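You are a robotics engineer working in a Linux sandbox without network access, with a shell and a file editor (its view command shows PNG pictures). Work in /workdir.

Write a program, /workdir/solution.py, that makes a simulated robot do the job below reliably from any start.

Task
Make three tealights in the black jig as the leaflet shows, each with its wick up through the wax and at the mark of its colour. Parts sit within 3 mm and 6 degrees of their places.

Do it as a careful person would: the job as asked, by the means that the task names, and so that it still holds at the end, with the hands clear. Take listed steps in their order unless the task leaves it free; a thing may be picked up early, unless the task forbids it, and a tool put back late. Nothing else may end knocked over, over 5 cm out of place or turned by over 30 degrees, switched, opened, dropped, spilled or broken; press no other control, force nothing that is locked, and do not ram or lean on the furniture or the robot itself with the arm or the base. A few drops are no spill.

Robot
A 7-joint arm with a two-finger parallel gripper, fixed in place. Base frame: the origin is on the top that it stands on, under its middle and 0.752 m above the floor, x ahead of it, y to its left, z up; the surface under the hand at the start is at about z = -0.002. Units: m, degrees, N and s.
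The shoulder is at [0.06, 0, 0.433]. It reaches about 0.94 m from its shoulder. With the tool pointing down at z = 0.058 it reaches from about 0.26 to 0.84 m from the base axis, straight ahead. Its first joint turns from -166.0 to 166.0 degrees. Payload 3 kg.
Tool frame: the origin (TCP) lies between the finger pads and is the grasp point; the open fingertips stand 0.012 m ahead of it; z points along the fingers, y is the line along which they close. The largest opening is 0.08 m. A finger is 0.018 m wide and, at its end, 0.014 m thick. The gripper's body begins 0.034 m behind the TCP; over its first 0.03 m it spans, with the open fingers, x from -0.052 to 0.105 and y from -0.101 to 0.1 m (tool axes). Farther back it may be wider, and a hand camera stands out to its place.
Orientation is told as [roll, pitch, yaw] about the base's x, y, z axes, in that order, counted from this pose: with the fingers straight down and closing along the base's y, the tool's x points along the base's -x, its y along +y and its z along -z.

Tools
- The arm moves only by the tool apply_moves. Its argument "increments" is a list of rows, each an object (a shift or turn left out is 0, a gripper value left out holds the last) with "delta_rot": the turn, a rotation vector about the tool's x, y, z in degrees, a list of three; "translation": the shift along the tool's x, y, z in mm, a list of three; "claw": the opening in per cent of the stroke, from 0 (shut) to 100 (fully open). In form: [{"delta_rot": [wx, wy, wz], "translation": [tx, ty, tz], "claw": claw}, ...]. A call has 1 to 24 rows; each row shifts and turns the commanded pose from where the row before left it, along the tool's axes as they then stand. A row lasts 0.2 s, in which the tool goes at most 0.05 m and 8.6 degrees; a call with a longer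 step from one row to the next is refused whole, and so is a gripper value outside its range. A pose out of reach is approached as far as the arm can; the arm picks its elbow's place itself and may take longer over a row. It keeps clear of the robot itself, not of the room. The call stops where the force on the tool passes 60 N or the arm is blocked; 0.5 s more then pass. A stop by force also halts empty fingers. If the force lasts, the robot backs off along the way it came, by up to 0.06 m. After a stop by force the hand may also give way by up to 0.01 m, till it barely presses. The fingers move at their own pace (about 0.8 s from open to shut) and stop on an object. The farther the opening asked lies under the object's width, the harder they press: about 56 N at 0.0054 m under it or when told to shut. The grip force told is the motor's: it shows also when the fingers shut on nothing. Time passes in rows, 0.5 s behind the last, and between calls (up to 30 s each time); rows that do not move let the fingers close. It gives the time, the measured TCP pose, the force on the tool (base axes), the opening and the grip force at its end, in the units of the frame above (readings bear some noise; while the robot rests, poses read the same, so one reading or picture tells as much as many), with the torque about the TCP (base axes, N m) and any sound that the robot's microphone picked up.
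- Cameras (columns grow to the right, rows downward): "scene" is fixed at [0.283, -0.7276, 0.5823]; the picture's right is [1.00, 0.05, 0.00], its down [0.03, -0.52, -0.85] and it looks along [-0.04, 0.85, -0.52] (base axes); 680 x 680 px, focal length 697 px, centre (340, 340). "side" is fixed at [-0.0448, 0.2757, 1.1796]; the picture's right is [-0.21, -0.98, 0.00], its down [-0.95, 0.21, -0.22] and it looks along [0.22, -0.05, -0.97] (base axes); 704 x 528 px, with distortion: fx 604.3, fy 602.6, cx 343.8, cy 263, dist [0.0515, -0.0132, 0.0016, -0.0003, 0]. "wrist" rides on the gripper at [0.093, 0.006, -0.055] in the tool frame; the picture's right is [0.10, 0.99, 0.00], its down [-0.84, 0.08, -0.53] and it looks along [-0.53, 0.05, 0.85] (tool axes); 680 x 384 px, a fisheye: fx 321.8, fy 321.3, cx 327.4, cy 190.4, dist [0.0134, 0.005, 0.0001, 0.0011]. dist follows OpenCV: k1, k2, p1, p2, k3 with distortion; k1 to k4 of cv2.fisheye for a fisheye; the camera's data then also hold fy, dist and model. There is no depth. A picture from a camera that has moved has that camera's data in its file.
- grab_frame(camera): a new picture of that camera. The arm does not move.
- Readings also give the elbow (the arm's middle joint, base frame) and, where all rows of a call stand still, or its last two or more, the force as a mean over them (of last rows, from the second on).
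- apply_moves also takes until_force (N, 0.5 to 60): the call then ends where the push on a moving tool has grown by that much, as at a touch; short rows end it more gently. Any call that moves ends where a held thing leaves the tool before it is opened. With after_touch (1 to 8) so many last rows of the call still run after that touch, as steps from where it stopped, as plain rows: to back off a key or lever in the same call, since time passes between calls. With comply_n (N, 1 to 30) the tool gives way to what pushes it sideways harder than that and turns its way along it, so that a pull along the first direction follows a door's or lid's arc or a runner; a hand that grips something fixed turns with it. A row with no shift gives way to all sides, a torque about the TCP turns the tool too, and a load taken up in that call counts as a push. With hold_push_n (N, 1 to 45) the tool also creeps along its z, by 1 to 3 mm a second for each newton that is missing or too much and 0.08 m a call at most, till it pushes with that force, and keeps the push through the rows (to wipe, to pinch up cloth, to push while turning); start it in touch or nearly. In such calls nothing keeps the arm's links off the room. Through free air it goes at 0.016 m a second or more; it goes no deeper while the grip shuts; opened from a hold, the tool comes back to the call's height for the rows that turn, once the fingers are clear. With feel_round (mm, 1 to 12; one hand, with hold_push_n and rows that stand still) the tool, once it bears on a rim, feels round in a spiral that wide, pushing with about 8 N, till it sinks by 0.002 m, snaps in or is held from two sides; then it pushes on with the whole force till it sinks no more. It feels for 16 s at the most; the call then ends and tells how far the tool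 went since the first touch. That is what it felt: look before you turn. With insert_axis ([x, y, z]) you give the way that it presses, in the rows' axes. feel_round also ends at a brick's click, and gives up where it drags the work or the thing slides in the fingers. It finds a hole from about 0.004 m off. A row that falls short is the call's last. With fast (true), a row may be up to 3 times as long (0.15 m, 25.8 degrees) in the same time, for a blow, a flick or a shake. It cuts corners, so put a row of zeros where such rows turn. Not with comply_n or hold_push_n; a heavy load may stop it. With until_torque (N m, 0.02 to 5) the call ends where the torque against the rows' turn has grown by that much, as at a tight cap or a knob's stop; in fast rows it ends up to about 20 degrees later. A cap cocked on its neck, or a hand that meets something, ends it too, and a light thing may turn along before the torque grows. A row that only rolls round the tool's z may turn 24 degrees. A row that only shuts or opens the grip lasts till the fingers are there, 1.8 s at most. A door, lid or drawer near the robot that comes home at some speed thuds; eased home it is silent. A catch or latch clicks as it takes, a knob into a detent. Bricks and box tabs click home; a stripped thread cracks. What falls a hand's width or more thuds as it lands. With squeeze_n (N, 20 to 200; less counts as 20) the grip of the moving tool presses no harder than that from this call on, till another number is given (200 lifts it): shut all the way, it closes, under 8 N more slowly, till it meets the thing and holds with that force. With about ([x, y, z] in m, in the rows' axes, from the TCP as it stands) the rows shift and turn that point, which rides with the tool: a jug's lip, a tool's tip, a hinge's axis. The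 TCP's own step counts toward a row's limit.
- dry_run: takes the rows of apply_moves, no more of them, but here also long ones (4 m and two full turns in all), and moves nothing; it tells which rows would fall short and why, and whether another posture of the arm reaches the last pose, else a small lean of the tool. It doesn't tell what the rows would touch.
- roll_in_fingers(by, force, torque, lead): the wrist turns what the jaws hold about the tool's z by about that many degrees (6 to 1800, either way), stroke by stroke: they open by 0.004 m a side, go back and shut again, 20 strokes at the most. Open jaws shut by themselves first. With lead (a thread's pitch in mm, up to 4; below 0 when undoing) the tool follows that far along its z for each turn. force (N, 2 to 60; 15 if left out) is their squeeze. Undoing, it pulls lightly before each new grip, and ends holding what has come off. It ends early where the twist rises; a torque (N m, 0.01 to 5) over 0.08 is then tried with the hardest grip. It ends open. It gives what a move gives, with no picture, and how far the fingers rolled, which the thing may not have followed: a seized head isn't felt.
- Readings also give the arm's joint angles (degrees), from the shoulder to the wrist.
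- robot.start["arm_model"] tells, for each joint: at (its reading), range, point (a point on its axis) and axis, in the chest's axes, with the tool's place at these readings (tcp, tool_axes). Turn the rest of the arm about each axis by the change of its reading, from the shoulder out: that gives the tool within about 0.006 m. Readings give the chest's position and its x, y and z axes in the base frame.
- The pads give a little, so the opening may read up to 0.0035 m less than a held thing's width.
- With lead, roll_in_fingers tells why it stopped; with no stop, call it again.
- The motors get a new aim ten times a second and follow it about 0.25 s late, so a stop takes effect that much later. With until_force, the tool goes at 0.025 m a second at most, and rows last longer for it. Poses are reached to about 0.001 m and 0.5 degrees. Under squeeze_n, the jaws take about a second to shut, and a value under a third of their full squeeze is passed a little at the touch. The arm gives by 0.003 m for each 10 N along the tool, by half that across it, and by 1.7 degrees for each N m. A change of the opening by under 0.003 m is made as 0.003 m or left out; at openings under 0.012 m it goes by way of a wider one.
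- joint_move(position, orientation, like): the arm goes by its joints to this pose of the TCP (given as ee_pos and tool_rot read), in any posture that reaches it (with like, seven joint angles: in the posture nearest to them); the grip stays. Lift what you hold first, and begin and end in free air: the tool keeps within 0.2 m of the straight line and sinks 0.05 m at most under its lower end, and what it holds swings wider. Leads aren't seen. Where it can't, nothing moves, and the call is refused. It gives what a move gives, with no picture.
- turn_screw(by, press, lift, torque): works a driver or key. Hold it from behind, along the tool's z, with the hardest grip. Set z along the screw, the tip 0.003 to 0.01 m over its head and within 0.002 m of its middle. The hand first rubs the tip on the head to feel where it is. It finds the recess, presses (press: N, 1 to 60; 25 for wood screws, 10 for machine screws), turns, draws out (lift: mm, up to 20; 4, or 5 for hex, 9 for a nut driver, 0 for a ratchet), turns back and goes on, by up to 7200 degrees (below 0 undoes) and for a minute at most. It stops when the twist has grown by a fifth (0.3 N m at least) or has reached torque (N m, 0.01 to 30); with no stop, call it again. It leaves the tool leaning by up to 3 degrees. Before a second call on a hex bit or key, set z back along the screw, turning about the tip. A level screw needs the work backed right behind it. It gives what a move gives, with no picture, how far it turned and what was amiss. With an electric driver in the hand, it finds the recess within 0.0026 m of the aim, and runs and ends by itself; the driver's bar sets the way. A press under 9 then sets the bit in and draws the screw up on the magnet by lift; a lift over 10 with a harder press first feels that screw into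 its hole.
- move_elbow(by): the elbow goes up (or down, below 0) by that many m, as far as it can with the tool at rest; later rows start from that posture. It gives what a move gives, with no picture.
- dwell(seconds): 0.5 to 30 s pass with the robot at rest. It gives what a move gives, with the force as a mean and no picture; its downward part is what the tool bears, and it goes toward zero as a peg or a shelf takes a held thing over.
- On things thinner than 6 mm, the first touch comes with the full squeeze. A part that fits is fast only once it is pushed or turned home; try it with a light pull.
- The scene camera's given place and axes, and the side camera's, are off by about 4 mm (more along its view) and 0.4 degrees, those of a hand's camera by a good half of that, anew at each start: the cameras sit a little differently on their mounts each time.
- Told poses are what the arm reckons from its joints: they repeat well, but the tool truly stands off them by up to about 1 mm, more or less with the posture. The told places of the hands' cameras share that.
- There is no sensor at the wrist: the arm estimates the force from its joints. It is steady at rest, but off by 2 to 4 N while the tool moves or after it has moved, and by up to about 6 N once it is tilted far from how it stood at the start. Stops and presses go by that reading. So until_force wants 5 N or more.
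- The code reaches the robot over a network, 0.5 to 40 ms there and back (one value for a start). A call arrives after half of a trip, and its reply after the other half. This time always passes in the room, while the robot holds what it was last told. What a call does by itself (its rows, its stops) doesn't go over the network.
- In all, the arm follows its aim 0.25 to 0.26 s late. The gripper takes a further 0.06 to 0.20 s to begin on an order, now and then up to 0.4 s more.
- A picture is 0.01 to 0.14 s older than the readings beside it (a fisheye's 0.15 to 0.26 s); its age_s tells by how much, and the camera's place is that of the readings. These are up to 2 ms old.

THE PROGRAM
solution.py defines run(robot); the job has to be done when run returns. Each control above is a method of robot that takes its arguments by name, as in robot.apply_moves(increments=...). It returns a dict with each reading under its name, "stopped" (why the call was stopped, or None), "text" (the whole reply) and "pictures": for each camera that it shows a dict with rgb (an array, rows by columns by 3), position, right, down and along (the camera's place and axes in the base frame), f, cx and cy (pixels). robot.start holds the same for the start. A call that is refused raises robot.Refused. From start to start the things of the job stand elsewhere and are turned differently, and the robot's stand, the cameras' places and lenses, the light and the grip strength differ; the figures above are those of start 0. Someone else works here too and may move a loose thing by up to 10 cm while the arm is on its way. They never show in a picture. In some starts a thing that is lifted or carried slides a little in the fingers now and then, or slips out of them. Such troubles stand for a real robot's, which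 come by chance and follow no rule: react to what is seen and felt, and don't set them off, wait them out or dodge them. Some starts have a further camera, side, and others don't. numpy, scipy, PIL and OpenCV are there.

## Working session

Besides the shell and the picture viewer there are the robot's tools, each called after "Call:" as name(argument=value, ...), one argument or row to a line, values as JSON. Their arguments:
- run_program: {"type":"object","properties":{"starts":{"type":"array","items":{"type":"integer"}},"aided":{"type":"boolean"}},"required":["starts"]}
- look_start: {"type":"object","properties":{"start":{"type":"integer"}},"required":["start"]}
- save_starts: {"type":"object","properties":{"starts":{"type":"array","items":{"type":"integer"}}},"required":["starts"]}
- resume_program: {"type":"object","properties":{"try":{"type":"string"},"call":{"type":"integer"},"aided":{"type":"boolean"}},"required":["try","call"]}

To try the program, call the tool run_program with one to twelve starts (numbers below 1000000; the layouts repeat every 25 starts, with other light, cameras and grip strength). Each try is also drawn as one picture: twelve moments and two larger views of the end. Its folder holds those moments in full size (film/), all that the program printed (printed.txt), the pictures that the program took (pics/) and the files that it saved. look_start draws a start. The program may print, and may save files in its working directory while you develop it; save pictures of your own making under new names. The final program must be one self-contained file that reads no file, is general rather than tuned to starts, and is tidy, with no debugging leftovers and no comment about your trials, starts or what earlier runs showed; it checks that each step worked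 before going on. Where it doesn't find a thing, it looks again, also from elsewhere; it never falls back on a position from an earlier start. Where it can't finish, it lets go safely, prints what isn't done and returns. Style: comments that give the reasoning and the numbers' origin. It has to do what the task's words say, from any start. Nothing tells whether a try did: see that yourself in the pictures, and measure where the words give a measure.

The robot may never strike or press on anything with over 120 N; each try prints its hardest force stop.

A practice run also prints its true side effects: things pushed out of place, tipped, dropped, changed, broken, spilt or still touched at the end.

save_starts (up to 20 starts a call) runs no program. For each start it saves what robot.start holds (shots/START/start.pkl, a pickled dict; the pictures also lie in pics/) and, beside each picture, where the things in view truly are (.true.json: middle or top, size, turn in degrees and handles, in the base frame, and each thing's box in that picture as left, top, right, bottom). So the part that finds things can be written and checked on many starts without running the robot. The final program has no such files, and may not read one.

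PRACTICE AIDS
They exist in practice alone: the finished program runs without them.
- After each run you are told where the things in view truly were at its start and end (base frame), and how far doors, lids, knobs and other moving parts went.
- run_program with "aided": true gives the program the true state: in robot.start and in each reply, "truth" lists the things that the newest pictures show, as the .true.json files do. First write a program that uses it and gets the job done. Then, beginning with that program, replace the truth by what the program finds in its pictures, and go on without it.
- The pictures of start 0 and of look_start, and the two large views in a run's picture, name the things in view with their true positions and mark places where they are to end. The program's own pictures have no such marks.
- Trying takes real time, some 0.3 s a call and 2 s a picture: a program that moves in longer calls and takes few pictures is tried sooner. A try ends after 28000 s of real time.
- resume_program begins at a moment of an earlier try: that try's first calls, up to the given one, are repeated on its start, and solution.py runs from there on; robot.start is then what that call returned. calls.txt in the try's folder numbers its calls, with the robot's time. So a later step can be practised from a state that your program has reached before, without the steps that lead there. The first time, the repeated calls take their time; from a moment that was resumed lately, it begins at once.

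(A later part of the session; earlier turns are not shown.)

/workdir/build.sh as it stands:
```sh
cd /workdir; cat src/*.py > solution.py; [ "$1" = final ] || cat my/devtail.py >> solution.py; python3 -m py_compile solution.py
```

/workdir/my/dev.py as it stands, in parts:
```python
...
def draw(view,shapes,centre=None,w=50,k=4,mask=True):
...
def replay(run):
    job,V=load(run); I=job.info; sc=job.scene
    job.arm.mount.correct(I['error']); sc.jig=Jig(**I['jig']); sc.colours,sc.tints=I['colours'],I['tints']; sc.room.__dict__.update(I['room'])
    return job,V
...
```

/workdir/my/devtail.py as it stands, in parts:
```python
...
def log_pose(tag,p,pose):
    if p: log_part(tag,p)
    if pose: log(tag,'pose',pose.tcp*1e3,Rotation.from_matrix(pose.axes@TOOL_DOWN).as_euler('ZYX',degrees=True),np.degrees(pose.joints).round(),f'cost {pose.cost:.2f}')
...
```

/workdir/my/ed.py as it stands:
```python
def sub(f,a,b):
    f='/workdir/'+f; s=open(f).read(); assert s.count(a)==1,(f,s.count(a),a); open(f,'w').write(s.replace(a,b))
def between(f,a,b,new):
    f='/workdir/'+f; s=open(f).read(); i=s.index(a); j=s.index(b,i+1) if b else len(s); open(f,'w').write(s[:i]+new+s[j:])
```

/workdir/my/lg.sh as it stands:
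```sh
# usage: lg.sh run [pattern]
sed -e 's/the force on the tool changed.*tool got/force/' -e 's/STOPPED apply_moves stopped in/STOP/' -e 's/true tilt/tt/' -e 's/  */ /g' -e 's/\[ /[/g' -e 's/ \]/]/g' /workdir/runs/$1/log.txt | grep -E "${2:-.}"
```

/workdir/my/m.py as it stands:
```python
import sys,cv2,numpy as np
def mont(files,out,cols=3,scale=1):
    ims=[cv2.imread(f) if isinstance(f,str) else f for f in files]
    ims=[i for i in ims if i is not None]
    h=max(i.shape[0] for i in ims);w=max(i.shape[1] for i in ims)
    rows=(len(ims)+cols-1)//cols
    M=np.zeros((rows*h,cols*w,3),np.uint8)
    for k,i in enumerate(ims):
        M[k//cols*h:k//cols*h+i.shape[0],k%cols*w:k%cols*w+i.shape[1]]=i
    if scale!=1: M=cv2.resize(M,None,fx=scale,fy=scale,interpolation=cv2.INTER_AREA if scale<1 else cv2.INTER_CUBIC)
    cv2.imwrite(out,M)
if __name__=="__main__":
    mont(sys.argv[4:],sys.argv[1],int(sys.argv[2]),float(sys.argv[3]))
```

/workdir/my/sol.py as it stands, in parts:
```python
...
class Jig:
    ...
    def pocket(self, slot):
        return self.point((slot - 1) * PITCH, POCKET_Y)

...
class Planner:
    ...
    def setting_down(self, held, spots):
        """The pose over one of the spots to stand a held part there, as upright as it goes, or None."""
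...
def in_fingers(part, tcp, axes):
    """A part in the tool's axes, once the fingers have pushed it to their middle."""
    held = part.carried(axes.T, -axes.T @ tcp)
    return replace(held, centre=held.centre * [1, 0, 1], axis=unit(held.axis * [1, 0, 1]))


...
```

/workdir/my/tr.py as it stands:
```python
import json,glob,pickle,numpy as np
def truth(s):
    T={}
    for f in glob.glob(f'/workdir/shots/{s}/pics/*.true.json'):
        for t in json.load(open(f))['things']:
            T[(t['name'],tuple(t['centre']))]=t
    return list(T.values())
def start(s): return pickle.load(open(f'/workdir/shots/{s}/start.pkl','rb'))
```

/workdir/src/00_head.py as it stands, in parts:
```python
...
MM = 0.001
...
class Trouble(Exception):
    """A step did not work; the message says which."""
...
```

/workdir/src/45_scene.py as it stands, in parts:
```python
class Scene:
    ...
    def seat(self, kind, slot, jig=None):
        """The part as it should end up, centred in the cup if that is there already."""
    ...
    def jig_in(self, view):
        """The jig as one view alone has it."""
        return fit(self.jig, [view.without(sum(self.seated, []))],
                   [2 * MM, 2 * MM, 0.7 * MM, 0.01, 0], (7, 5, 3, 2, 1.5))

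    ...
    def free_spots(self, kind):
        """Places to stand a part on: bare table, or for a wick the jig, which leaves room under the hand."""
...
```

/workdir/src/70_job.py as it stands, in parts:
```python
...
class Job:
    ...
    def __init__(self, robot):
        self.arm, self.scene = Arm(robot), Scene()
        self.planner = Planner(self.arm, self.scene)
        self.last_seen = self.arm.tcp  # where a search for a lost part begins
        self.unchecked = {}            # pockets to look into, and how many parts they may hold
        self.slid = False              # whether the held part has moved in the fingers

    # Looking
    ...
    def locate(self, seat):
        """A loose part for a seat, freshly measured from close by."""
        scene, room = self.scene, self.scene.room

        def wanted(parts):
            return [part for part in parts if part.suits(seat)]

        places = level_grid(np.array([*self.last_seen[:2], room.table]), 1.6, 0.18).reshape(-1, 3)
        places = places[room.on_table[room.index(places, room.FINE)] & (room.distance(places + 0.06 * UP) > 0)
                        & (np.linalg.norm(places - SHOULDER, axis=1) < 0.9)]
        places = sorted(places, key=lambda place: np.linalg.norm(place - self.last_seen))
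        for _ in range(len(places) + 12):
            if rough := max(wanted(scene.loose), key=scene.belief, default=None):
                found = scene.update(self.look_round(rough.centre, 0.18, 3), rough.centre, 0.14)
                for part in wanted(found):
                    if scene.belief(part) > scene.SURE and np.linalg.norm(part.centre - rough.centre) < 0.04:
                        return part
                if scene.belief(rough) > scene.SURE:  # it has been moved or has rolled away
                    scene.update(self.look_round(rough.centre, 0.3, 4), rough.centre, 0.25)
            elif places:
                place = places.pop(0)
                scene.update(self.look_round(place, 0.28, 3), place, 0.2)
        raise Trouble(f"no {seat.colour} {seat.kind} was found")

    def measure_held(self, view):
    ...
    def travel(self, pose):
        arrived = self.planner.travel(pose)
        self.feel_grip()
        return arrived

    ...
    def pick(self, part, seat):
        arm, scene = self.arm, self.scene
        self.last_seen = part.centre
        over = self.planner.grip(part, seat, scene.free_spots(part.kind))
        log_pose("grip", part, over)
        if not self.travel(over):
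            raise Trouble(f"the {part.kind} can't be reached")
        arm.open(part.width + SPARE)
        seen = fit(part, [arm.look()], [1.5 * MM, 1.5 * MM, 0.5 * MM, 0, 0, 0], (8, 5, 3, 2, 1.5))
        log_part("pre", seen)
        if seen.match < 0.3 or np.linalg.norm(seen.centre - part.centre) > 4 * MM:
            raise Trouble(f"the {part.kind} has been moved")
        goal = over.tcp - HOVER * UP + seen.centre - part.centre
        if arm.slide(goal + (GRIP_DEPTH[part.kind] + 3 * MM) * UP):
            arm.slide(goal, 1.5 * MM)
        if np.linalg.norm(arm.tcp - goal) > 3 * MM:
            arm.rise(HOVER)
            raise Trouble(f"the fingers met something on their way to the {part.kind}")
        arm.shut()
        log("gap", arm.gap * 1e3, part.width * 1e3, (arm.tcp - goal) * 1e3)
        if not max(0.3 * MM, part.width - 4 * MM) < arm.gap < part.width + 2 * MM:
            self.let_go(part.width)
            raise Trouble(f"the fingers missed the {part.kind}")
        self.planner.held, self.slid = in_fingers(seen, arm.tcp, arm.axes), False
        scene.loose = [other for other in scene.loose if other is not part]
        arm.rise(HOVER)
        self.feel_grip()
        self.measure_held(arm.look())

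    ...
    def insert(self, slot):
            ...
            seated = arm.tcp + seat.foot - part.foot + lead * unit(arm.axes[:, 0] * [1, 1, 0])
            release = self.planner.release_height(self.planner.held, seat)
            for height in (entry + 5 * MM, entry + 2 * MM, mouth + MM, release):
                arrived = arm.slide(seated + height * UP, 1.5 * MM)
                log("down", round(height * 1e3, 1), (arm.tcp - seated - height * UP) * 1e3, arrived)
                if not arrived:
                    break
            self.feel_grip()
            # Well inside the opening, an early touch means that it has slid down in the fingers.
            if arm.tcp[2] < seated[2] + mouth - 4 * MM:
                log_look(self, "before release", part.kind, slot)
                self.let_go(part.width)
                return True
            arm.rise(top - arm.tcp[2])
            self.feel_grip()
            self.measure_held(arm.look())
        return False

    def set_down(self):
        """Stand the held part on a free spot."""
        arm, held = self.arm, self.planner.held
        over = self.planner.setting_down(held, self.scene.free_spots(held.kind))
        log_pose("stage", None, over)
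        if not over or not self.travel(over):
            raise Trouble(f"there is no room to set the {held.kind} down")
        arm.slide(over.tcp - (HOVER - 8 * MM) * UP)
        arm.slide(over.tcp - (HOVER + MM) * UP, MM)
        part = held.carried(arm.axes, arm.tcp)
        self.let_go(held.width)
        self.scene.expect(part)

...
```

```bash
cd /workdir/my && sh lg.sh 014_start21 '(held|inhand|grip|pre).*wick|stage|advance wick|TROUBLE|gap|STOP|SOUND|REFUS' | cut -c1-170 | sed -n 4,50p
```

```text
[180 p69] STOP row 5: force [-1.8, 1.0, 2.1]
[190 p72] STOP row 7: force [0.1, 0.7, 2.1]
[200 p75] STOP row 5: force [-0.9, 0.8, -0.1]
[202 p76] stage pose [162.4 314.7 70.5] [-120. -15. 0.] [67. 27. 4. 153. 4. 15. -173.] cost 0.79
[229 p83] TROUBLE the cup has been moved
[265 p94] gap 40.300000000000004 40.710371693994496 [-0.2 -0. -0.2]
[287 p101] == advance wick 0
[293 p104] grip wick [445.3 548.6 26.5] tilt 0.0 m0.83 ev53 ERR [-0.7 0.6 0.5] tt 0
[296 p105] pre wick [446.1 548. 26.5] tilt 0.0 m0.86 ev57 ERR [0.1 0. 0.5] tt 0
[299 p105] gap 1.6 2.7140247795996335 [-0.8 -0. -1.1]
[300 p105] STOP row 6: the held thing left the tool; the commanded pose is now the measured one [-0.1, -0.3, -0.4]
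[300 p105] TROUBLE the wick slipped out of the fingers
[300 p105] == advance wick 0
[306 p108] grip wick [445.3 548.2 25.5] tilt 0.0 m0.81 ev51 ERR [-0.7 0.2 -0.5] tt 0
[309 p109] pre wick [445.6 547.4 25.6] tilt 0.0 m0.82 ev53 ERR [-0.4 -0.6 -0.4] tt 0
[312 p109] gap 1.8 2.7140247795996335 [0.1 -0.1 -1.]
[314 p110] held moved [0.1 0.1 0.] -0.3 wick [445.5 547.2 70.9] tilt 0.3 m0.85 ev35 ERR [-0.5 0.2 -0.1] tt 0
[314 p110] inhand wick [-0.2 0.4 19.8] tt 0 clock 434.3
[317 p111] held moved [-0. 0.1 0.] -0.0 wick [333. 400. 87.5] tilt 0.1 m0.58 ev20 ERR [-1. 0. 0.5] tt 1
[317 p111] inhand wick [0. -0.7 20.6] tt 1 clock 439.5
[319 p112] inhand low wick [0.6 0.3 19.6] tt 1 clock 441.4
[324 p113] inhand release wick [-0.1 -0.6 19.6] tt 1 clock 448.3
[333 p116] == advance wick 1
[339 p119] grip wick [364.3 633.8 25.] tilt 0.0 m0.81 ev50 ERR [-0.7 0.8 -1.] tt 0
[342 p120] pre wick [364.6 632.8 25.1] tilt 0.0 m0.83 ev54 ERR [-0.4 -0.2 -0.9] tt 0
[345 p120] gap 1.6 2.7140247795996335 [-0.8 0.6 0.2]
[347 p121] held moved [-0. 0.1 -0.2] -0.1 wick [364.4 632.5 70.7] tilt 0.1 m0.85 ev36 ERR [0.4 -0.5 -0.3] tt 0
[347 p121] inhand wick [-0.4 0.3 20.5] tt 0 clock 475.7
[349 p122] held moved [0.1 0.2 0.1] 0.1 wick [398.6 366.2 87.6] tilt 0.3 m0.63 ev23 ERR [-0.4 0.2 -0.4] tt 0
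[349 p122] inhand wick [-1. -0.2 20.4] tt 0 clock 479.2
[351 p123] inhand low wick [-1.1 -0.5 21.3] tt 0 clock 481.2
[356 p124] inhand release wick [-0.2 -0.1 21.3] tt 0 clock 487.9
[368 p127] == advance wick 2
[375 p130] grip wick [220.5 670.7 -0.4] tilt 98.1 m0.75 ev55 ERR [-0.5 0.7 0.6] tt 99
[378 p131] pre wick [220.6 670.1 -0.4] tilt 98.1 m0.81 ev58 ERR [-0.4 0.1 0.6] tt 99
[381 p131] gap 1.4 2.7140247795996335 [0.6 -0.2 -0.4]
[383 p132] held moved [0.4 0.3 0.4] 0.4 wick [219.7 669.8 44.3] tilt 98.3 m0.81 ev20 ERR [-0.3 -0.2 0.3] tt 99
[383 p132] inhand wick [-4.6 -0.4 10.2] tt 99 clock 522.8
[383 p132] stage pose [351.6 355.8 91.3] [-120. -45. 0.] [55. 46. -2. 105. -4. 74. -185.] cost 1.82
[397 p135] == advance wick 2
[403 p138] grip wick [348.4 350.4 42.] tilt 0.0 m0.78 ev47 ERR [-0.6 0.4 1.] tt 0
[406 p139] pre wick [348.2 350.5 42.1] tilt 0.0 m0.84 ev55 ERR [-0.8 0.5 1.1] tt 0
[409 p139] gap 1.6 2.7140247795996335 [-0.1 0.6 -0.1]
[411 p140] held moved [0.3 0.2 0.2] -0.2 wick [348.4 349.8 86.9] tilt 0.4 m0.66 ev28 ERR [-0.6 -0.2 0.9] tt 0
[411 p140] inhand wick [0.8 -0.4 21.6] tt 0 clock 570.1
[413 p141] held moved [0. 0. -0.1] 0.1 wick [463.4 331.5 87.8] tilt 0.3 m0.77 ev33 ERR [0.4 0.5 0.8] tt 0
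[413 p141] inhand wick [1.3 -0.4 21.6] tt 0 clock 573.7
```

View /workdir/runs/014_start4/film.png

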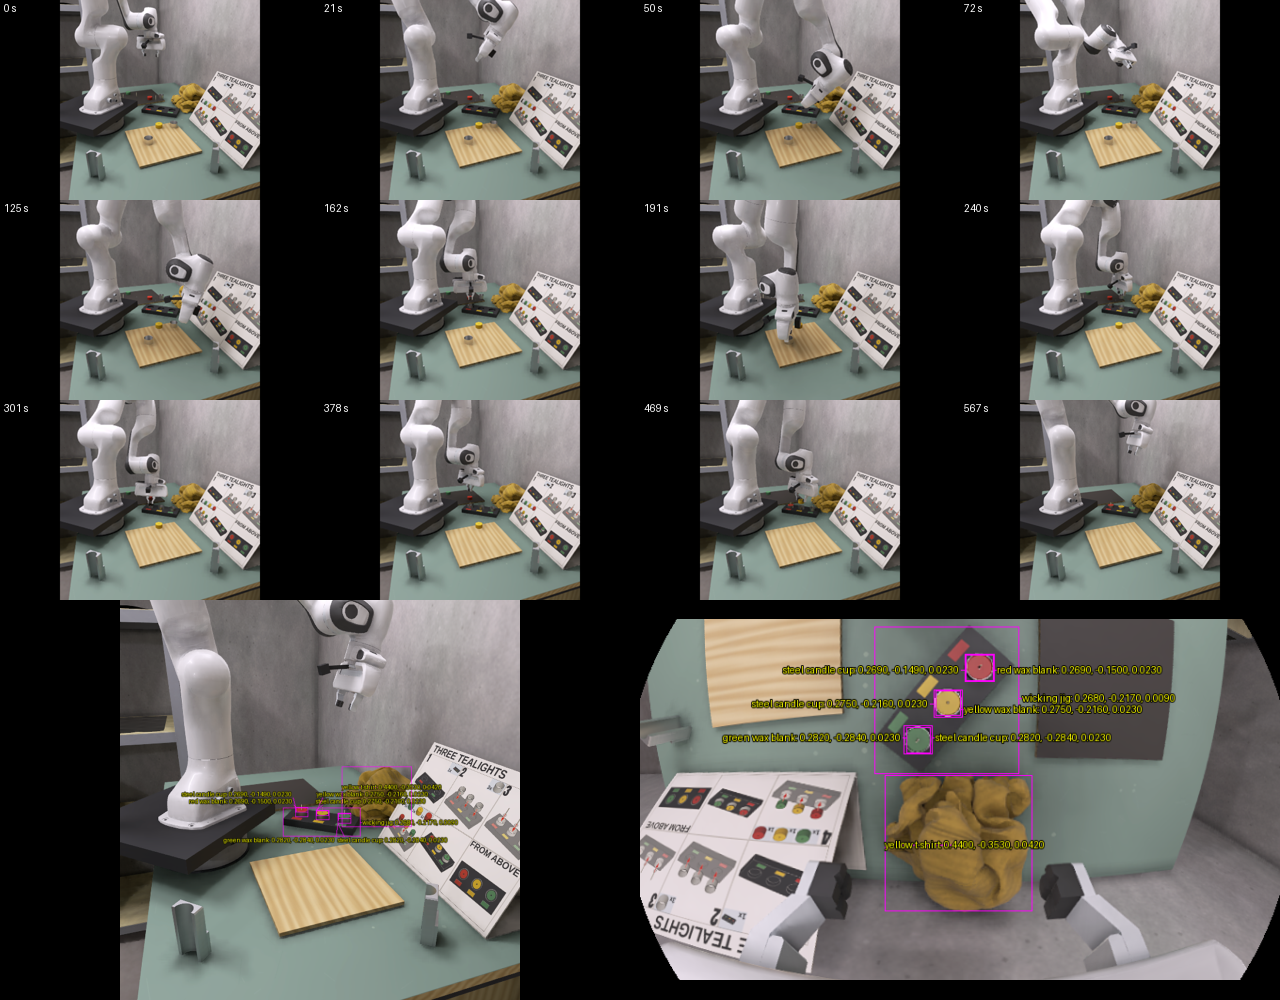

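```bash
cd /workdir/my && sh lg.sh 014_start21 | awk -F'[[ ]' '$2>=160 && $2<=290' | grep -v ' b[0-9]* ' | cut -c1-160
```

```text
[161 p65] update [458.3 721.4 16.1] 0.14 [63, 64, 65]
[161 p65] grip cup [458.3 719.3 18.3] tilt 0.0 m0.71 ev90 ERR [-1.7 0.3 1.3] tt 0
[161 p65] grip pose [456.7 718.3 79.9] [30. -22.5 0.] [68. 75. -10. 56. -7. 31. 42.] cost 0.86
[165 p66] pre cup [458.2 718.2 18.2] tilt 0.0 m0.63 ev53 ERR [-1.8 -0.8 1.2] tt 0
[168 p66] gap 40.300000000000004 40.710371693994496 [-0.1 0.4 0.1]
[170 p67] held moved [-0.4 0.2 0.9] -0.2 cup [458.7 719.1 61.7] tilt 0.2 m0.74 ev47 ERR [-0.3 0.1 0.7] tt 0
[170 p67] inhand cup [4.3 -0.2 17.7] tt 0 clock 227.7
[170 p67] insert pose [460.5 331.3 95.6] [15. -22.4 0.] [65. 40. -22. 139. -5. -15. 40.] cost 0.30
[174 p68] held moved [0.2 -0.1 0.1] 0.4 cup [463.3 331.3 77.6] tilt 0.6 m0.74 ev49 ERR [-0.7 0.3 0.6] tt 1
[174 p68] inhand cup [4.3 -0.4 18.] tt 1 clock 233.2
[174 p68] sight jig [0.4 -0. -0.3] 0.78
[176 p69] sight jig [0.3 0.1 -1.] 0.81
[176 p69] inhand low cup [3.4 -0.1 17.7] tt 1 clock 236.2
[177 p69] down 15.4 [-0.4 -0.5 0.2] True
[178 p69] down 12.4 [-0.2 0.1 0.6] True
[179 p69] down 11.4 [0.6 -0.2 -0.1] True
[180 p69] STOP row 5: force [-1.8, 1.0, 2.1]
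[180 p69] down 0.0 [-0.7 -0.3 8.7] False
[182 p70] held moved [-0.7 0. -0.4] -4.8 cup [463.9 332.2 78.5] tilt 4.3 m0.79 ev52 ERR [-1.1 0.2 0.5] tt 5
[182 p70] inhand cup [3.1 -0.4 17.3] tt 5 clock 242.8
[182 p70] insert pose [461.4 331.6 95.3] [15. -18. 0.] [58. 37. -17. 137. -5. -9. 37.] cost 0.22
[184 p71] held moved [-0.3 -0.1 0.2] -0.2 cup [463.6 331.1 77.9] tilt 0.3 m0.78 ev51 ERR [-0.4 0.1 -0.1] tt 0
[184 p71] inhand cup [3. -0.3 17.] tt 0 clock 244.4
[184 p71] sight jig [-0.3 -0.9 0.1] 0.81
[186 p72] sight jig [-0.3 -0. -0.3] 0.81
[186 p72] inhand low cup [3.3 -0.4 17.4] tt 0 clock 247.2
[187 p72] down 15.4 [-0.1 -0. -0.] True
[188 p72] down 12.4 [0.2 -0.1 0.6] True
[189 p72] down 11.4 [0.1 0.1 0.2] True
[190 p72] STOP row 7: force [0.1, 0.7, 2.1]
[190 p72] down 0.0 [1.4 0.2 7.] False
[192 p73] held moved [-0.6 -0. -0.3] 1.5 cup [461.8 332. 78.6] tilt 1.2 m0.74 ev46 ERR [-0.2 -0. 0.6] tt 1
[192 p73] inhand cup [2.7 -0.2 17.3] tt 1 clock 254.1
[192 p73] insert pose [460.4 330.7 94.9] [30. -19.3 0.] [48. 37. -8. 139. -2. -14. 15.] cost 0.19
[194 p74] held moved [-0.1 0.1 0.2] 0.5 cup [463.8 331.7 78.7] tilt 0.5 m0.85 ev56 ERR [-0.2 -0.3 0.7] tt 0
[194 p74] inhand cup [2.5 -0.1 17.5] tt 0 clock 256.2
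[194 p74] sight jig [0.1 0.3 0.3] 0.84
[196 p75] sight jig [0.2 -0.2 0.1] 0.86
[196 p75] inhand low cup [2.8 -0.3 17.] tt 0 clock 259.2
[197 p75] down 15.4 [-0.2 0.2 -0.2] True
[198 p75] down 12.4 [-0.4 0. -0.] True
[199 p75] down 11.4 [0.5 -0.2 -0.3] True
[200 p75] STOP row 5: force [-0.9, 0.8, -0.1]
[200 p75] down 0.0 [0.2 0. 8.5] False
[202 p76] held moved [-0.1 -0. 0.] -0.3 cup [464.2 332.6 79.1] tilt 0.3 m0.85 ev56 ERR [0.2 0.6 0.1] tt 0
[202 p76] inhand cup [3.3 -0.2 16.8] tt 0 clock 265.5
[202 p76] stage pose [162.4 314.7 70.5] [-120. -15. 0.] [67. 27. 4. 153. 4. 15. -173.] cost 0.79
[217 p79] check 2 off [-0. 0.2 -0.1] cup [463. 332.7 22.5] tilt 0.1 m0.13 ev-16 ERR [65. -32.3 -0.5] tt 0
[217 p79] == advance cup 2
[226 p82] update [162.3 313.6 7.7] 0.14 [80, 81, 82]
[226 p82] grip cup [162.1 314.5 7.3] tilt 0.0 m0.64 ev70 ERR [-0.9 0.5 0.3] tt 0
[226 p82] grip pose [162.1 314.5 66.3] [120. 0. 0.] [72. 30. 0. 160. 0. -10. -48.] cost 0.09
[229 p83] pre cup [162.4 313.1 7.2] tilt 0.0 m0.03 ev-38 ERR [-42.6 -80.9 0.2] tt 0
[229 p83] TROUBLE the cup has been moved
[229 p83] == advance cup 2
[238 p86] update [162.1 314.5 7.3] 0.14 [84, 85, 86]
[247 p90] update [162.1 314.5 7.3] 0.25 [88, 89, 90]
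[256 p93] update [204.9 393.4 6.2] 0.14 [91, 92, 93]
[256 p93] grip cup [204.6 394.9 8.5] tilt 0.0 m0.69 ev86 ERR [-0.4 0.9 1.5] tt 0
[256 p93] grip pose [205.2 393.8 69.5] [120. -15. -0.] [39. 38. 25. 150. 8. -12. -70.] cost 0.82
[262 p94] pre cup [205.7 393.4 8.] tilt 0.0 m0.47 ev34 ERR [0.7 -0.6 1.] tt 0
[265 p94] gap 40.300000000000004 40.710371693994496 [-0.2 -0. -0.2]
[267 p95] held moved [-0.1 0.4 0.7] 0.0 cup [205. 393.9 52.4] tilt 0.1 m0.69 ev41 ERR [-0. -1.1 0.4] tt 0
[267 p95] inhand cup [1.9 -0.3 16.8] tt 0 clock 368.9
[267 p95] insert pose [461.6 331.8 94.8] [15. -15.1 -0.] [54. 36. -13. 136. -5. -5. 35.] cost 0.19
[271 p96] held moved [-0.7 -0.2 0.4] -0.2 cup [464.6 332.1 78.] tilt 0.2 m0.80 ev53 ERR [-0.4 0.1 -0.] tt 0
[271 p96] inhand cup [1.6 -0.2 16.7] tt 0 clock 374.0
[271 p96] sight jig [0.3 -1. -0.7] 0.74
[273 p97] sight jig [0.2 -0.7 -0.5] 0.84
[273 p97] inhand low cup [1.9 0.1 17.1] tt 0 clock 376.9
[274 p97] down 15.4 [-0.6 0.2 -0.4] True
[275 p97] down 12.4 [0.8 -0.1 0.6] True
[276 p97] down 11.4 [-0.4 0.4 0.5] True
[277 p97] down 0.0 [-0.2 -0. 0.5] True
[278 p98] inhand release cup [1.8 0.4 16.6] tt 0 clock 381.9
[287 p101] check 2 off [-0. -0.4 0.2] cup [462.5 331.4 22.8] tilt 0.1 m0.87 ev83 ERR [-0.5 0.4 -0.2] tt 0
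[287 p101] == advance wick 0
```

```bash
cd /workdir/my && for r in $(ls ../runs | grep -E '^01[1-4]'); do sh lg.sh $r 'STOP|False|== advance' | awk -v r=$r '/== advance/{k=$5" "$6} /STOP/{s=$0} /False/{print r, k, s, $0}' | cut -c1-170; done; echo; for r in $(ls ../runs | grep -E '^01[34]'); do sh lg.sh $r 'check . off.* cup ' | head -3| awk '{printf "%s %s %s | ", $6,$7,$8}'; echo; done
```

```text
011_start10 cup 0 [135 p50] STOP row 3: force [1.9, -0.5, 1.0] [135 p50] down 0.0 [0.3 0.1 11.5] False
011_start10 cup 0 [145 p53] STOP row 4: force [0.9, 1.1, 0.7] [145 p53] down 0.0 [-0.1 -0.2 11.3] False
011_start10 cup 0 [155 p56] STOP row 3: force [0.1, -0.9, 0.9] [155 p56] down 0.0 [0.2 -0. 11.3] False
011_start12 cup 0 [112 p46] STOP row 8: force [1.4, -1.6, -0.1] [112 p46] down 0.0 [-0. -0.1 0.1] False
011_start12 cup 1 [149 p57] STOP row 7: force [0.1, -0.1, 0.9] [149 p57] down 0.0 [0.1 -0.4 4.5] False
011_start12 cup 2 [184 p68] STOP row 8: force [-0.6, -0.3, 0.0] [184 p68] down 0.0 [-0.4 -0.6 0.7] False
011_start12 wick 2 [290 p101] STOP row 17: force [1.1, 0.5, 0.1] [290 p101] down 0.0 [-0.5 -0. 1.] False
011_start16 cup 1 [150 p53] STOP row 8: force [0.4, -0.2, 0.2] [150 p53] down 0.0 [0.1 0.3 -0.2] False
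011_start16 wick 1 [259 p86] STOP row 16: force [0.6, -0.2, 0.3] [259 p86] down 0.0 [0.4 -0.3 0.4] False
011_start2 cup 0 [109 p46] STOP row 7: force [-0.4, -1.0, 1.3] [109 p46] down 0.0 [0.3 0.4 -0.2] False
011_start2 cup 2 [189 p74] STOP row 8: force [-0.7, 0.5, 0.9] [189 p74] down 0.0 [0.2 -0.3 0.1] False
011_start2 wick 0 [223 p85] STOP row 16: force [0.6, 0.3, 1.4] [223 p85] down 0.0 [-0.1 0.6 1.2] False
012_start0 cup 2 [197 p69] STOP row 8: force [-2.1, -1.2, 0.2] [197 p69] down 0.0 [-0.5 0.1 0.7] False
012_start0 wick 0 [232 p80] STOP row 18: force [0.7, -0.3, -0.2] [232 p80] down 0.0 [-0.3 0.4 1.9] False
012_start0 wick 1 [265 p91] STOP row 18: force [-1.2, -0.4, -0.9] [265 p91] down 0.0 [-1.1 0.8 2.2] False
012_start0 wick 2 [299 p102] STOP row 17: force [-0.9, -0.6, 0.5] [299 p102] down 0.0 [0.1 0.4 2.1] False
012_start12 cup 0 [108 p46] STOP row 8: force [1.6, -1.1, 0.9] [108 p46] down 0.0 [-0.2 -0. 0.1] False
012_start12 wick 0 [382 p137] STOP row 17: force [1.1, -1.0, 1.1] [382 p137] down 0.0 [-0.7 -0.5 1.] False
012_start12 wick 1 [418 p148] STOP row 17: force [1.6, -1.3, -0.8] [418 p148] down 0.0 [-0. 0.3 0.4] False
012_start2 cup 0 [109 p46] STOP row 7: force [0.2, -1.5, 0.4] [109 p46] down 0.0 [-0.1 0.3 -0.2] False
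012_start2 cup 2 [175 p68] STOP row 8: force [0.7, -1.2, 0.0] [175 p68] down 0.0 [-0.2 0.5 1.] False
012_start5 cup 2 [190 p68] STOP row 7: force [-0.3, 1.5, 0.5] [190 p68] down 0.0 [0.3 -0.2 0.8] False
012_start5 wick 0 [222 p79] STOP row 16: force [-0.4, 0.3, -0.1] [222 p79] down 0.0 [0.1 0.9 1.] False
013_start13 cup 2 [178 p68] STOP row 8: force [1.2, -1.9, 0.5] [178 p68] down 0.0 [0.2 0.4 0.6] False
013_start13 wick 0 [215 p79] STOP row 17: force [2.6, -1.7, 2.6] [215 p79] down 0.0 [0. 0.3 2.3] False
013_start20 cup 2 [198 p69] STOP row 7: force [0.1, -0.8, 1.0] [198 p69] down 0.0 [0.1 -0.2 3.1] False
013_start21 cup 2 [183 p69] STOP row 8: force [0.0, 0.2, 2.7] [183 p69] down 0.0 [-0.2 0.1 1.1] False
013_start21 wick 0 [215 p80] STOP row 17: force [-0.6, 1.4, 2.0] [215 p80] down 0.0 [1.6 -0.6 1.9] False
013_start21 wick 1 [247 p91] STOP row 17: force [-1.5, 0.3, 3.7] [247 p91] down 0.0 [-0.1 0.1 1.3] False
013_start9 wick 0 [217 p81] STOP row 17: force [-0.4, -1.2, -0.1] [217 p81] down 0.0 [0.2 0.4 1.3] False
014_start11 wick 2 [280 p102] STOP row 16: force [1.4, 1.0, 2.4] [280 p102] down 0.0 [0.3 0.2 1.2] False
014_start21 cup 2 [180 p69] STOP row 5: force [-1.8, 1.0, 2.1] [180 p69] down 0.0 [-0.7 -0.3 8.7] False
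014_start21 cup 2 [190 p72] STOP row 7: force [0.1, 0.7, 2.1] [190 p72] down 0.0 [1.4 0.2 7.] False
014_start21 cup 2 [200 p75] STOP row 5: force [-0.9, 0.8, -0.1] [200 p75] down 0.0 [0.2 0. 8.5] False
014_start21 wick 2 [419 p142] STOP row 17: force [0.5, 0.6, 3.7] [419 p142] down 0.0 [-0. 0.4 1.1] False
014_start3 cup 2 [196 p75] STOP row 7: force [-0.6, -1.2, 0.1] [196 p75] down 0.0 [0.1 0.1 3.1] False
014_start3 wick 1 [265 p97] STOP row 16: force [1.4, -2.1, 4.0] [265 p97] down 0.0 [0.7 -1.3 3.2] False
014_start4 cup 0 [109 p40] STOP row 8: force [-2.3, -0.6, 9.4] [109 p40] down 0.0 [0.6 0.3 1.] False
014_start4 cup 1 [147 p51] STOP row 8: force [-0.3, 0.2, 0.3] [147 p51] down 0.0 [0.5 -0.1 0.4] False
014_start4 wick 2 [285 p95] STOP row 16: force [-0.3, -0.2, 1.7] [285 p95] down 0.0 [-0.8 -0.8 1.3] False
014_start7 cup 0 [114 p46] STOP row 7: force [-2.1, 0.9, 0.9] [114 p46] down 0.0 [0.3 0.4 0.9] False
014_start7 wick 1 [252 p90] STOP row 15: force [1.4, -0.6, 0.1] [252 p90] down 0.0 [-0.2 0.8 0.6] False
014_start8 wick 0 [211 p79] STOP row 17: force [0.1, -0.4, 0.1] [211 p79] down 0.0 [-0.2 -0.1 2.] False

[0.2 0.5 0.3] | [-0.5 -0.1 0.3] | [-0.2 0.3 0.3] | 
[0.4 0.2 0.2] | [-0.2 -0.2 0.4] | [0.2 0.5 0.3] | 
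[-0.2 0.3 0.2] | [-0.1 -0.3 0.4] | [0.2 -0. 0.2] | 
[0.3 0.2 0.5] | [-0. -0.6 0.6] | [0.2 0.3 0.1] | 
[0.1 0. 0.2] | [-0. 0.4 0.3] | [0.1 0.3 0.3] | 
[0.4 0.2 0.1] | [0.3 0.2 0.2] | [0.2 0.2 0.3] | 
[0.1 0.2 0.2] | [-0.2 0.1 -0.2] | [0.1 0.3 0.2] | 
[0.3 0.2 0.4] | [-0.1 -0.6 0.3] | [-0. 0.2 -0.1] | 
[-0.2 -0.1 0.4] | [-0.2 0.4 0.2] | [0.4 -0.3 0.3] | 
[0.2 0.3 0.3] | [0.1 0.1 0.3] | [0.1 -0.1 0.5] | 
[0.3 0.1 0.4] | [0.4 0.4 0.3] | [-0.1 -0.3 0.3] | 
[0.3 -0.3 0.2] | [-0.2 0.1 0.3] | [-0.4 -0.1 0.3] | 
```

```bash
cd /workdir/my && python3 - <<'E'
from dev import *
job,V=replay('014_start21'); ims=[]; sc=job.scene
for n in (69,72,75,97,77,78):
    v=V[n]; j=sc.jig_in(v); v.rgb=np.uint8(np.clip((v.rgb/255.)**.6*300,0,255))
    ims.append(cv2.resize(draw(v,[j],sc.jig.pocket(2),70,4,False),(440,440),interpolation=cv2.INTER_AREA))
cv2.imwrite('a.png',np.vstack([np.hstack(ims[:3]),np.hstack(ims[3:])]))
E
```

```text
(no output)
```

View /workdir/my/a.png

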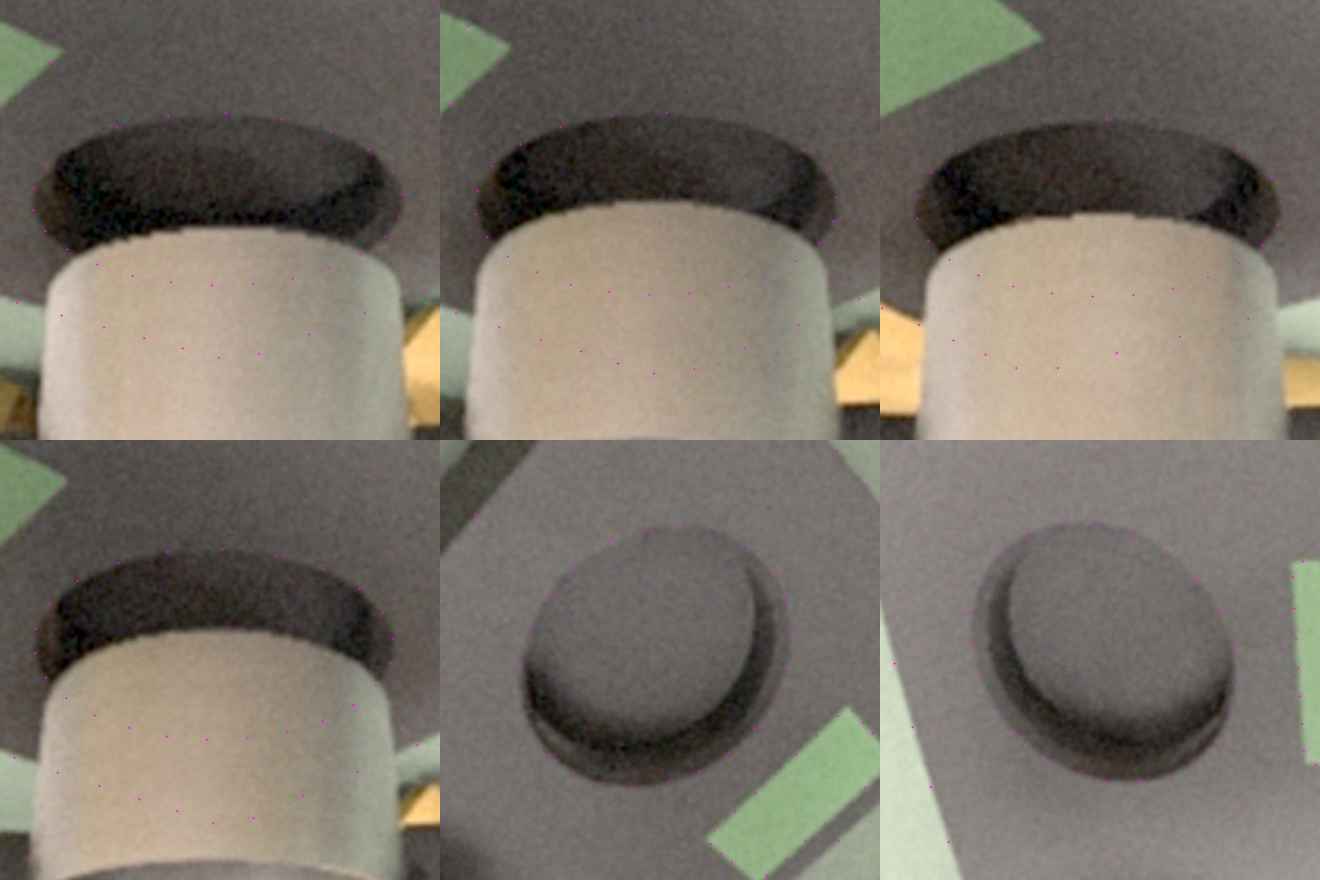

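```bash
cd /workdir && sed -n '178,183p;189,192p;199,202p' runs/014_start21/calls.txt | cut -c1-150; cat > solution.py <<'E'
def run(robot):
    r=robot.apply_moves(increments=[{"claw":66}])
    print(r["ee_pos"],r["contact_force"])
    robot.apply_moves(increments=[{"translation":[0,0,-8]}]*8)
    r=robot.grab_frame(camera="wrist")
    print([(t["centre"],t["tilt"]) for t in r["truth"] if t["name"].endswith("cup")])
E
```

```text
178 238.7 s apply_moves
179 239.6 s apply_moves
180 241.1 s apply_moves
181 242.8 s apply_moves
182 242.8 s grab_frame
183 244.4 s joint_move
189 250.4 s apply_moves
190 252.2 s apply_moves
191 254.1 s apply_moves
192 254.1 s grab_frame
199 262.1 s apply_moves
200 263.7 s apply_moves
201 265.5 s apply_moves
202 265.5 s grab_frame
```

Call:
resume_program(
  try="014_start21",
  call=180,
  aided=true,
)

```text
start 21: the program ran to its end; ended at 244 s after 3 calls; force stops 0; side effects: none; picture: runs/015_start21/film.png
truly, at the start (base frame, m): wicking jig middle [0.394, 0.358, 0.008], turned -28.0 degrees; steel candle cup middle [0.287, 0.549, 0.017], turned 92.0 degrees; waxed wick middle [0.221, 0.67, -0.001], turned 85.0 degrees; red wax blank middle [0.337, 0.227, 0.016], turned 56.0 degrees; steel candle cup middle [0.288, 0.247, 0.017], turned 20.0 degrees; waxed wick middle [0.365, 0.633, 0.026], turned 56.0 degrees; yellow wax blank middle [0.406, 0.727, 0.016], turned 32.0 degrees; steel candle cup middle [0.46, 0.719, 0.017], turned 155.0 degrees; waxed wick middle [0.446, 0.548, 0.026], turned 161.0 degrees; green wax blank middle [0.403, 0.174, 0.016], turned -141.0 degrees; mould half middle [0.142, 0.46, 0.048], turned 99.0 degrees; wax blank board middle [0.317, 0.122, 0.0], turned -101.0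 degrees
truly, at the end (base frame, m): wicking jig middle [0.394, 0.358, 0.008], turned -28.0 degrees; steel candle cup middle [0.334, 0.4, 0.023], turned 61.0 degrees; waxed wick middle [0.221, 0.67, -0.001], turned 85.0 degrees; red wax blank middle [0.337, 0.227, 0.016], turned 56.0 degrees; steel candle cup middle [0.398, 0.365, 0.023], turned -25.0 degrees; waxed wick middle [0.365, 0.633, 0.026], turned 56.0 degrees; yellow wax blank middle [0.406, 0.727, 0.016], turned 32.0 degrees; steel candle cup middle [0.463, 0.332, 0.023], turned 134.0 degrees; waxed wick middle [0.446, 0.548, 0.026], turned 161.0 degrees; green wax blank middle [0.403, 0.174, 0.016], turned -141.0 degrees; yellow t-shirt middle [0.637, 0.412, 0.04], its own corners (two of the hem, then the upper outer ends) [[0.545, 0.464, -0.004], [0.574, 0.443, -0.004], [0.536, 0.383, 0.025], [0.539, 0.397, -0.002]], the middle of its top edge [0.693, 0.384, 0.073], 12% lying open; wax blank board middle [0.317, 0.122, 0.0], turned -101.0 degrees; tealight leaflet middle [0.594, 0.071, 0.127], turned -95.0 degrees; mould half middle [0.142, 0.46, 0.048], turned 99.0 degrees; cup and wick board middle [0.398, 0.646, 0.0], turned -103.0 degrees
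[0.4615, 0.3307, 0.0477] [-1.7, 1.3, 0.8]
[([0.334, 0.4, 0.023], 0), ([0.398, 0.365, 0.023], 0), ([0.463, 0.332, 0.023], 0)]
```

Call:
resume_program(
  try="014_start21",
  call=200,
  aided=true,
)

```text
start 21: the program ran to its end; ended at 267 s after 3 calls; force stops 0; side effects: none; picture: runs/016_start21/film.png
truly, at the start (base frame, m): wicking jig middle [0.394, 0.358, 0.008], turned -28.0 degrees; steel candle cup middle [0.287, 0.549, 0.017], turned 92.0 degrees; waxed wick middle [0.221, 0.67, -0.001], turned 85.0 degrees; red wax blank middle [0.337, 0.227, 0.016], turned 56.0 degrees; steel candle cup middle [0.288, 0.247, 0.017], turned 20.0 degrees; waxed wick middle [0.365, 0.633, 0.026], turned 56.0 degrees; yellow wax blank middle [0.406, 0.727, 0.016], turned 32.0 degrees; steel candle cup middle [0.46, 0.719, 0.017], turned 155.0 degrees; waxed wick middle [0.446, 0.548, 0.026], turned 161.0 degrees; green wax blank middle [0.403, 0.174, 0.016], turned -141.0 degrees; mould half middle [0.142, 0.46, 0.048], turned 99.0 degrees; wax blank board middle [0.317, 0.122, 0.0], turned -101.0 degrees
truly, at the end (base frame, m): wicking jig middle [0.394, 0.358, 0.008], turned -28.0 degrees; steel candle cup middle [0.334, 0.4, 0.023], turned 61.0 degrees; waxed wick middle [0.221, 0.67, -0.001], turned 85.0 degrees; red wax blank middle [0.337, 0.227, 0.016], turned 56.0 degrees; steel candle cup middle [0.398, 0.365, 0.023], turned -25.0 degrees; waxed wick middle [0.365, 0.633, 0.026], turned 56.0 degrees; yellow wax blank middle [0.406, 0.727, 0.016], turned 32.0 degrees; steel candle cup middle [0.463, 0.331, 0.023], turned 148.0 degrees; waxed wick middle [0.446, 0.548, 0.026], turned 161.0 degrees; green wax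 blank middle [0.403, 0.174, 0.016], turned -141.0 degrees; yellow t-shirt middle [0.637, 0.412, 0.04], its own corners (two of the hem, then the upper outer ends) [[0.545, 0.464, -0.004], [0.574, 0.443, -0.004], [0.536, 0.383, 0.025], [0.539, 0.397, -0.002]], the middle of its top edge [0.693, 0.384, 0.073], 12% lying open; wax blank board middle [0.317, 0.122, 0.0], turned -101.0 degrees; tealight leaflet middle [0.594, 0.071, 0.127], turned -95.0 degrees; mould half middle [0.142, 0.46, 0.048], turned 99.0 degrees; cup and wick board middle [0.398, 0.646, 0.0], turned -103.0 degrees
[0.4616, 0.3311, 0.0479] [-0.8, 0.9, -0.1]
[([0.334, 0.4, 0.023], 0), ([0.398, 0.365, 0.023], 0), ([0.463, 0.331, 0.023], 0)]
```

```bash
cd /workdir/my && python3 - <<'E'
from ed import *
f='src/70_job.py'
sub(f,'''            # Well inside the opening, an early touch means that it has slid down in the fingers.
            if arm.tcp[2] < seated[2] + mouth - 4 * MM:
''','''            # From inside the opening it settles by itself, a cup even from the pocket's chamfer.
            if arm.tcp[2] < seated[2] + mouth - (1 if part.kind == "cup" else 4) * MM:
''')
sub(f,'''        self.slid = False              # whether the held part has moved in the fingers
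''','''        self.searches = Counter()      # of the whole table, in vain, by kind and colour
        self.taken_from = None         # the pose over the place where the held part was
        self.slid = False              # whether that part has moved in the fingers
''')
sub(f,'''        places = sorted(places, key=lambda place: np.linalg.norm(place - self.last_seen))
''','''        places = sorted(places, key=lambda place: np.linalg.norm(place - self.last_seen))
        if self.searches[seat.kind, seat.colour] >= 2:
            places = []
''')
sub(f,'''        raise Trouble(f"no {seat.colour} {seat.kind} was found")
''','''        self.searches[seat.kind, seat.colour] += 1
        raise Trouble(f"the {seat.kind} wasn't found")
''')
sub(f,'''        self.planner.held, self.slid = in_fingers(seen, arm.tcp, arm.axes), False
''','''        self.planner.held, self.taken_from, self.slid = in_fingers(seen, arm.tcp, arm.axes), over, False
''')
sub(f,'''        """Stand the held part on a free spot."""
        arm, held = self.arm, self.planner.held
        over = self.planner.setting_down(held, self.scene.free_spots(held.kind))
        log_pose("stage", None, over)
        if not over or not self.travel(over):
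            raise Trouble(f"there is no room to set the {held.kind} down")
''','''        """Stand the held part on a free spot, or else put it back."""
        arm, held = self.arm, self.planner.held
        for over in (self.planner.setting_down(held, self.scene.free_spots(held.kind)), self.taken_from):
            log_pose("stage", None, over)
            if over and self.travel(over):
                break
        else:
            raise Trouble(f"there is no room to set the {held.kind} down")
''')
E
cd ..; sh build.sh
```

```text
(no output)
```

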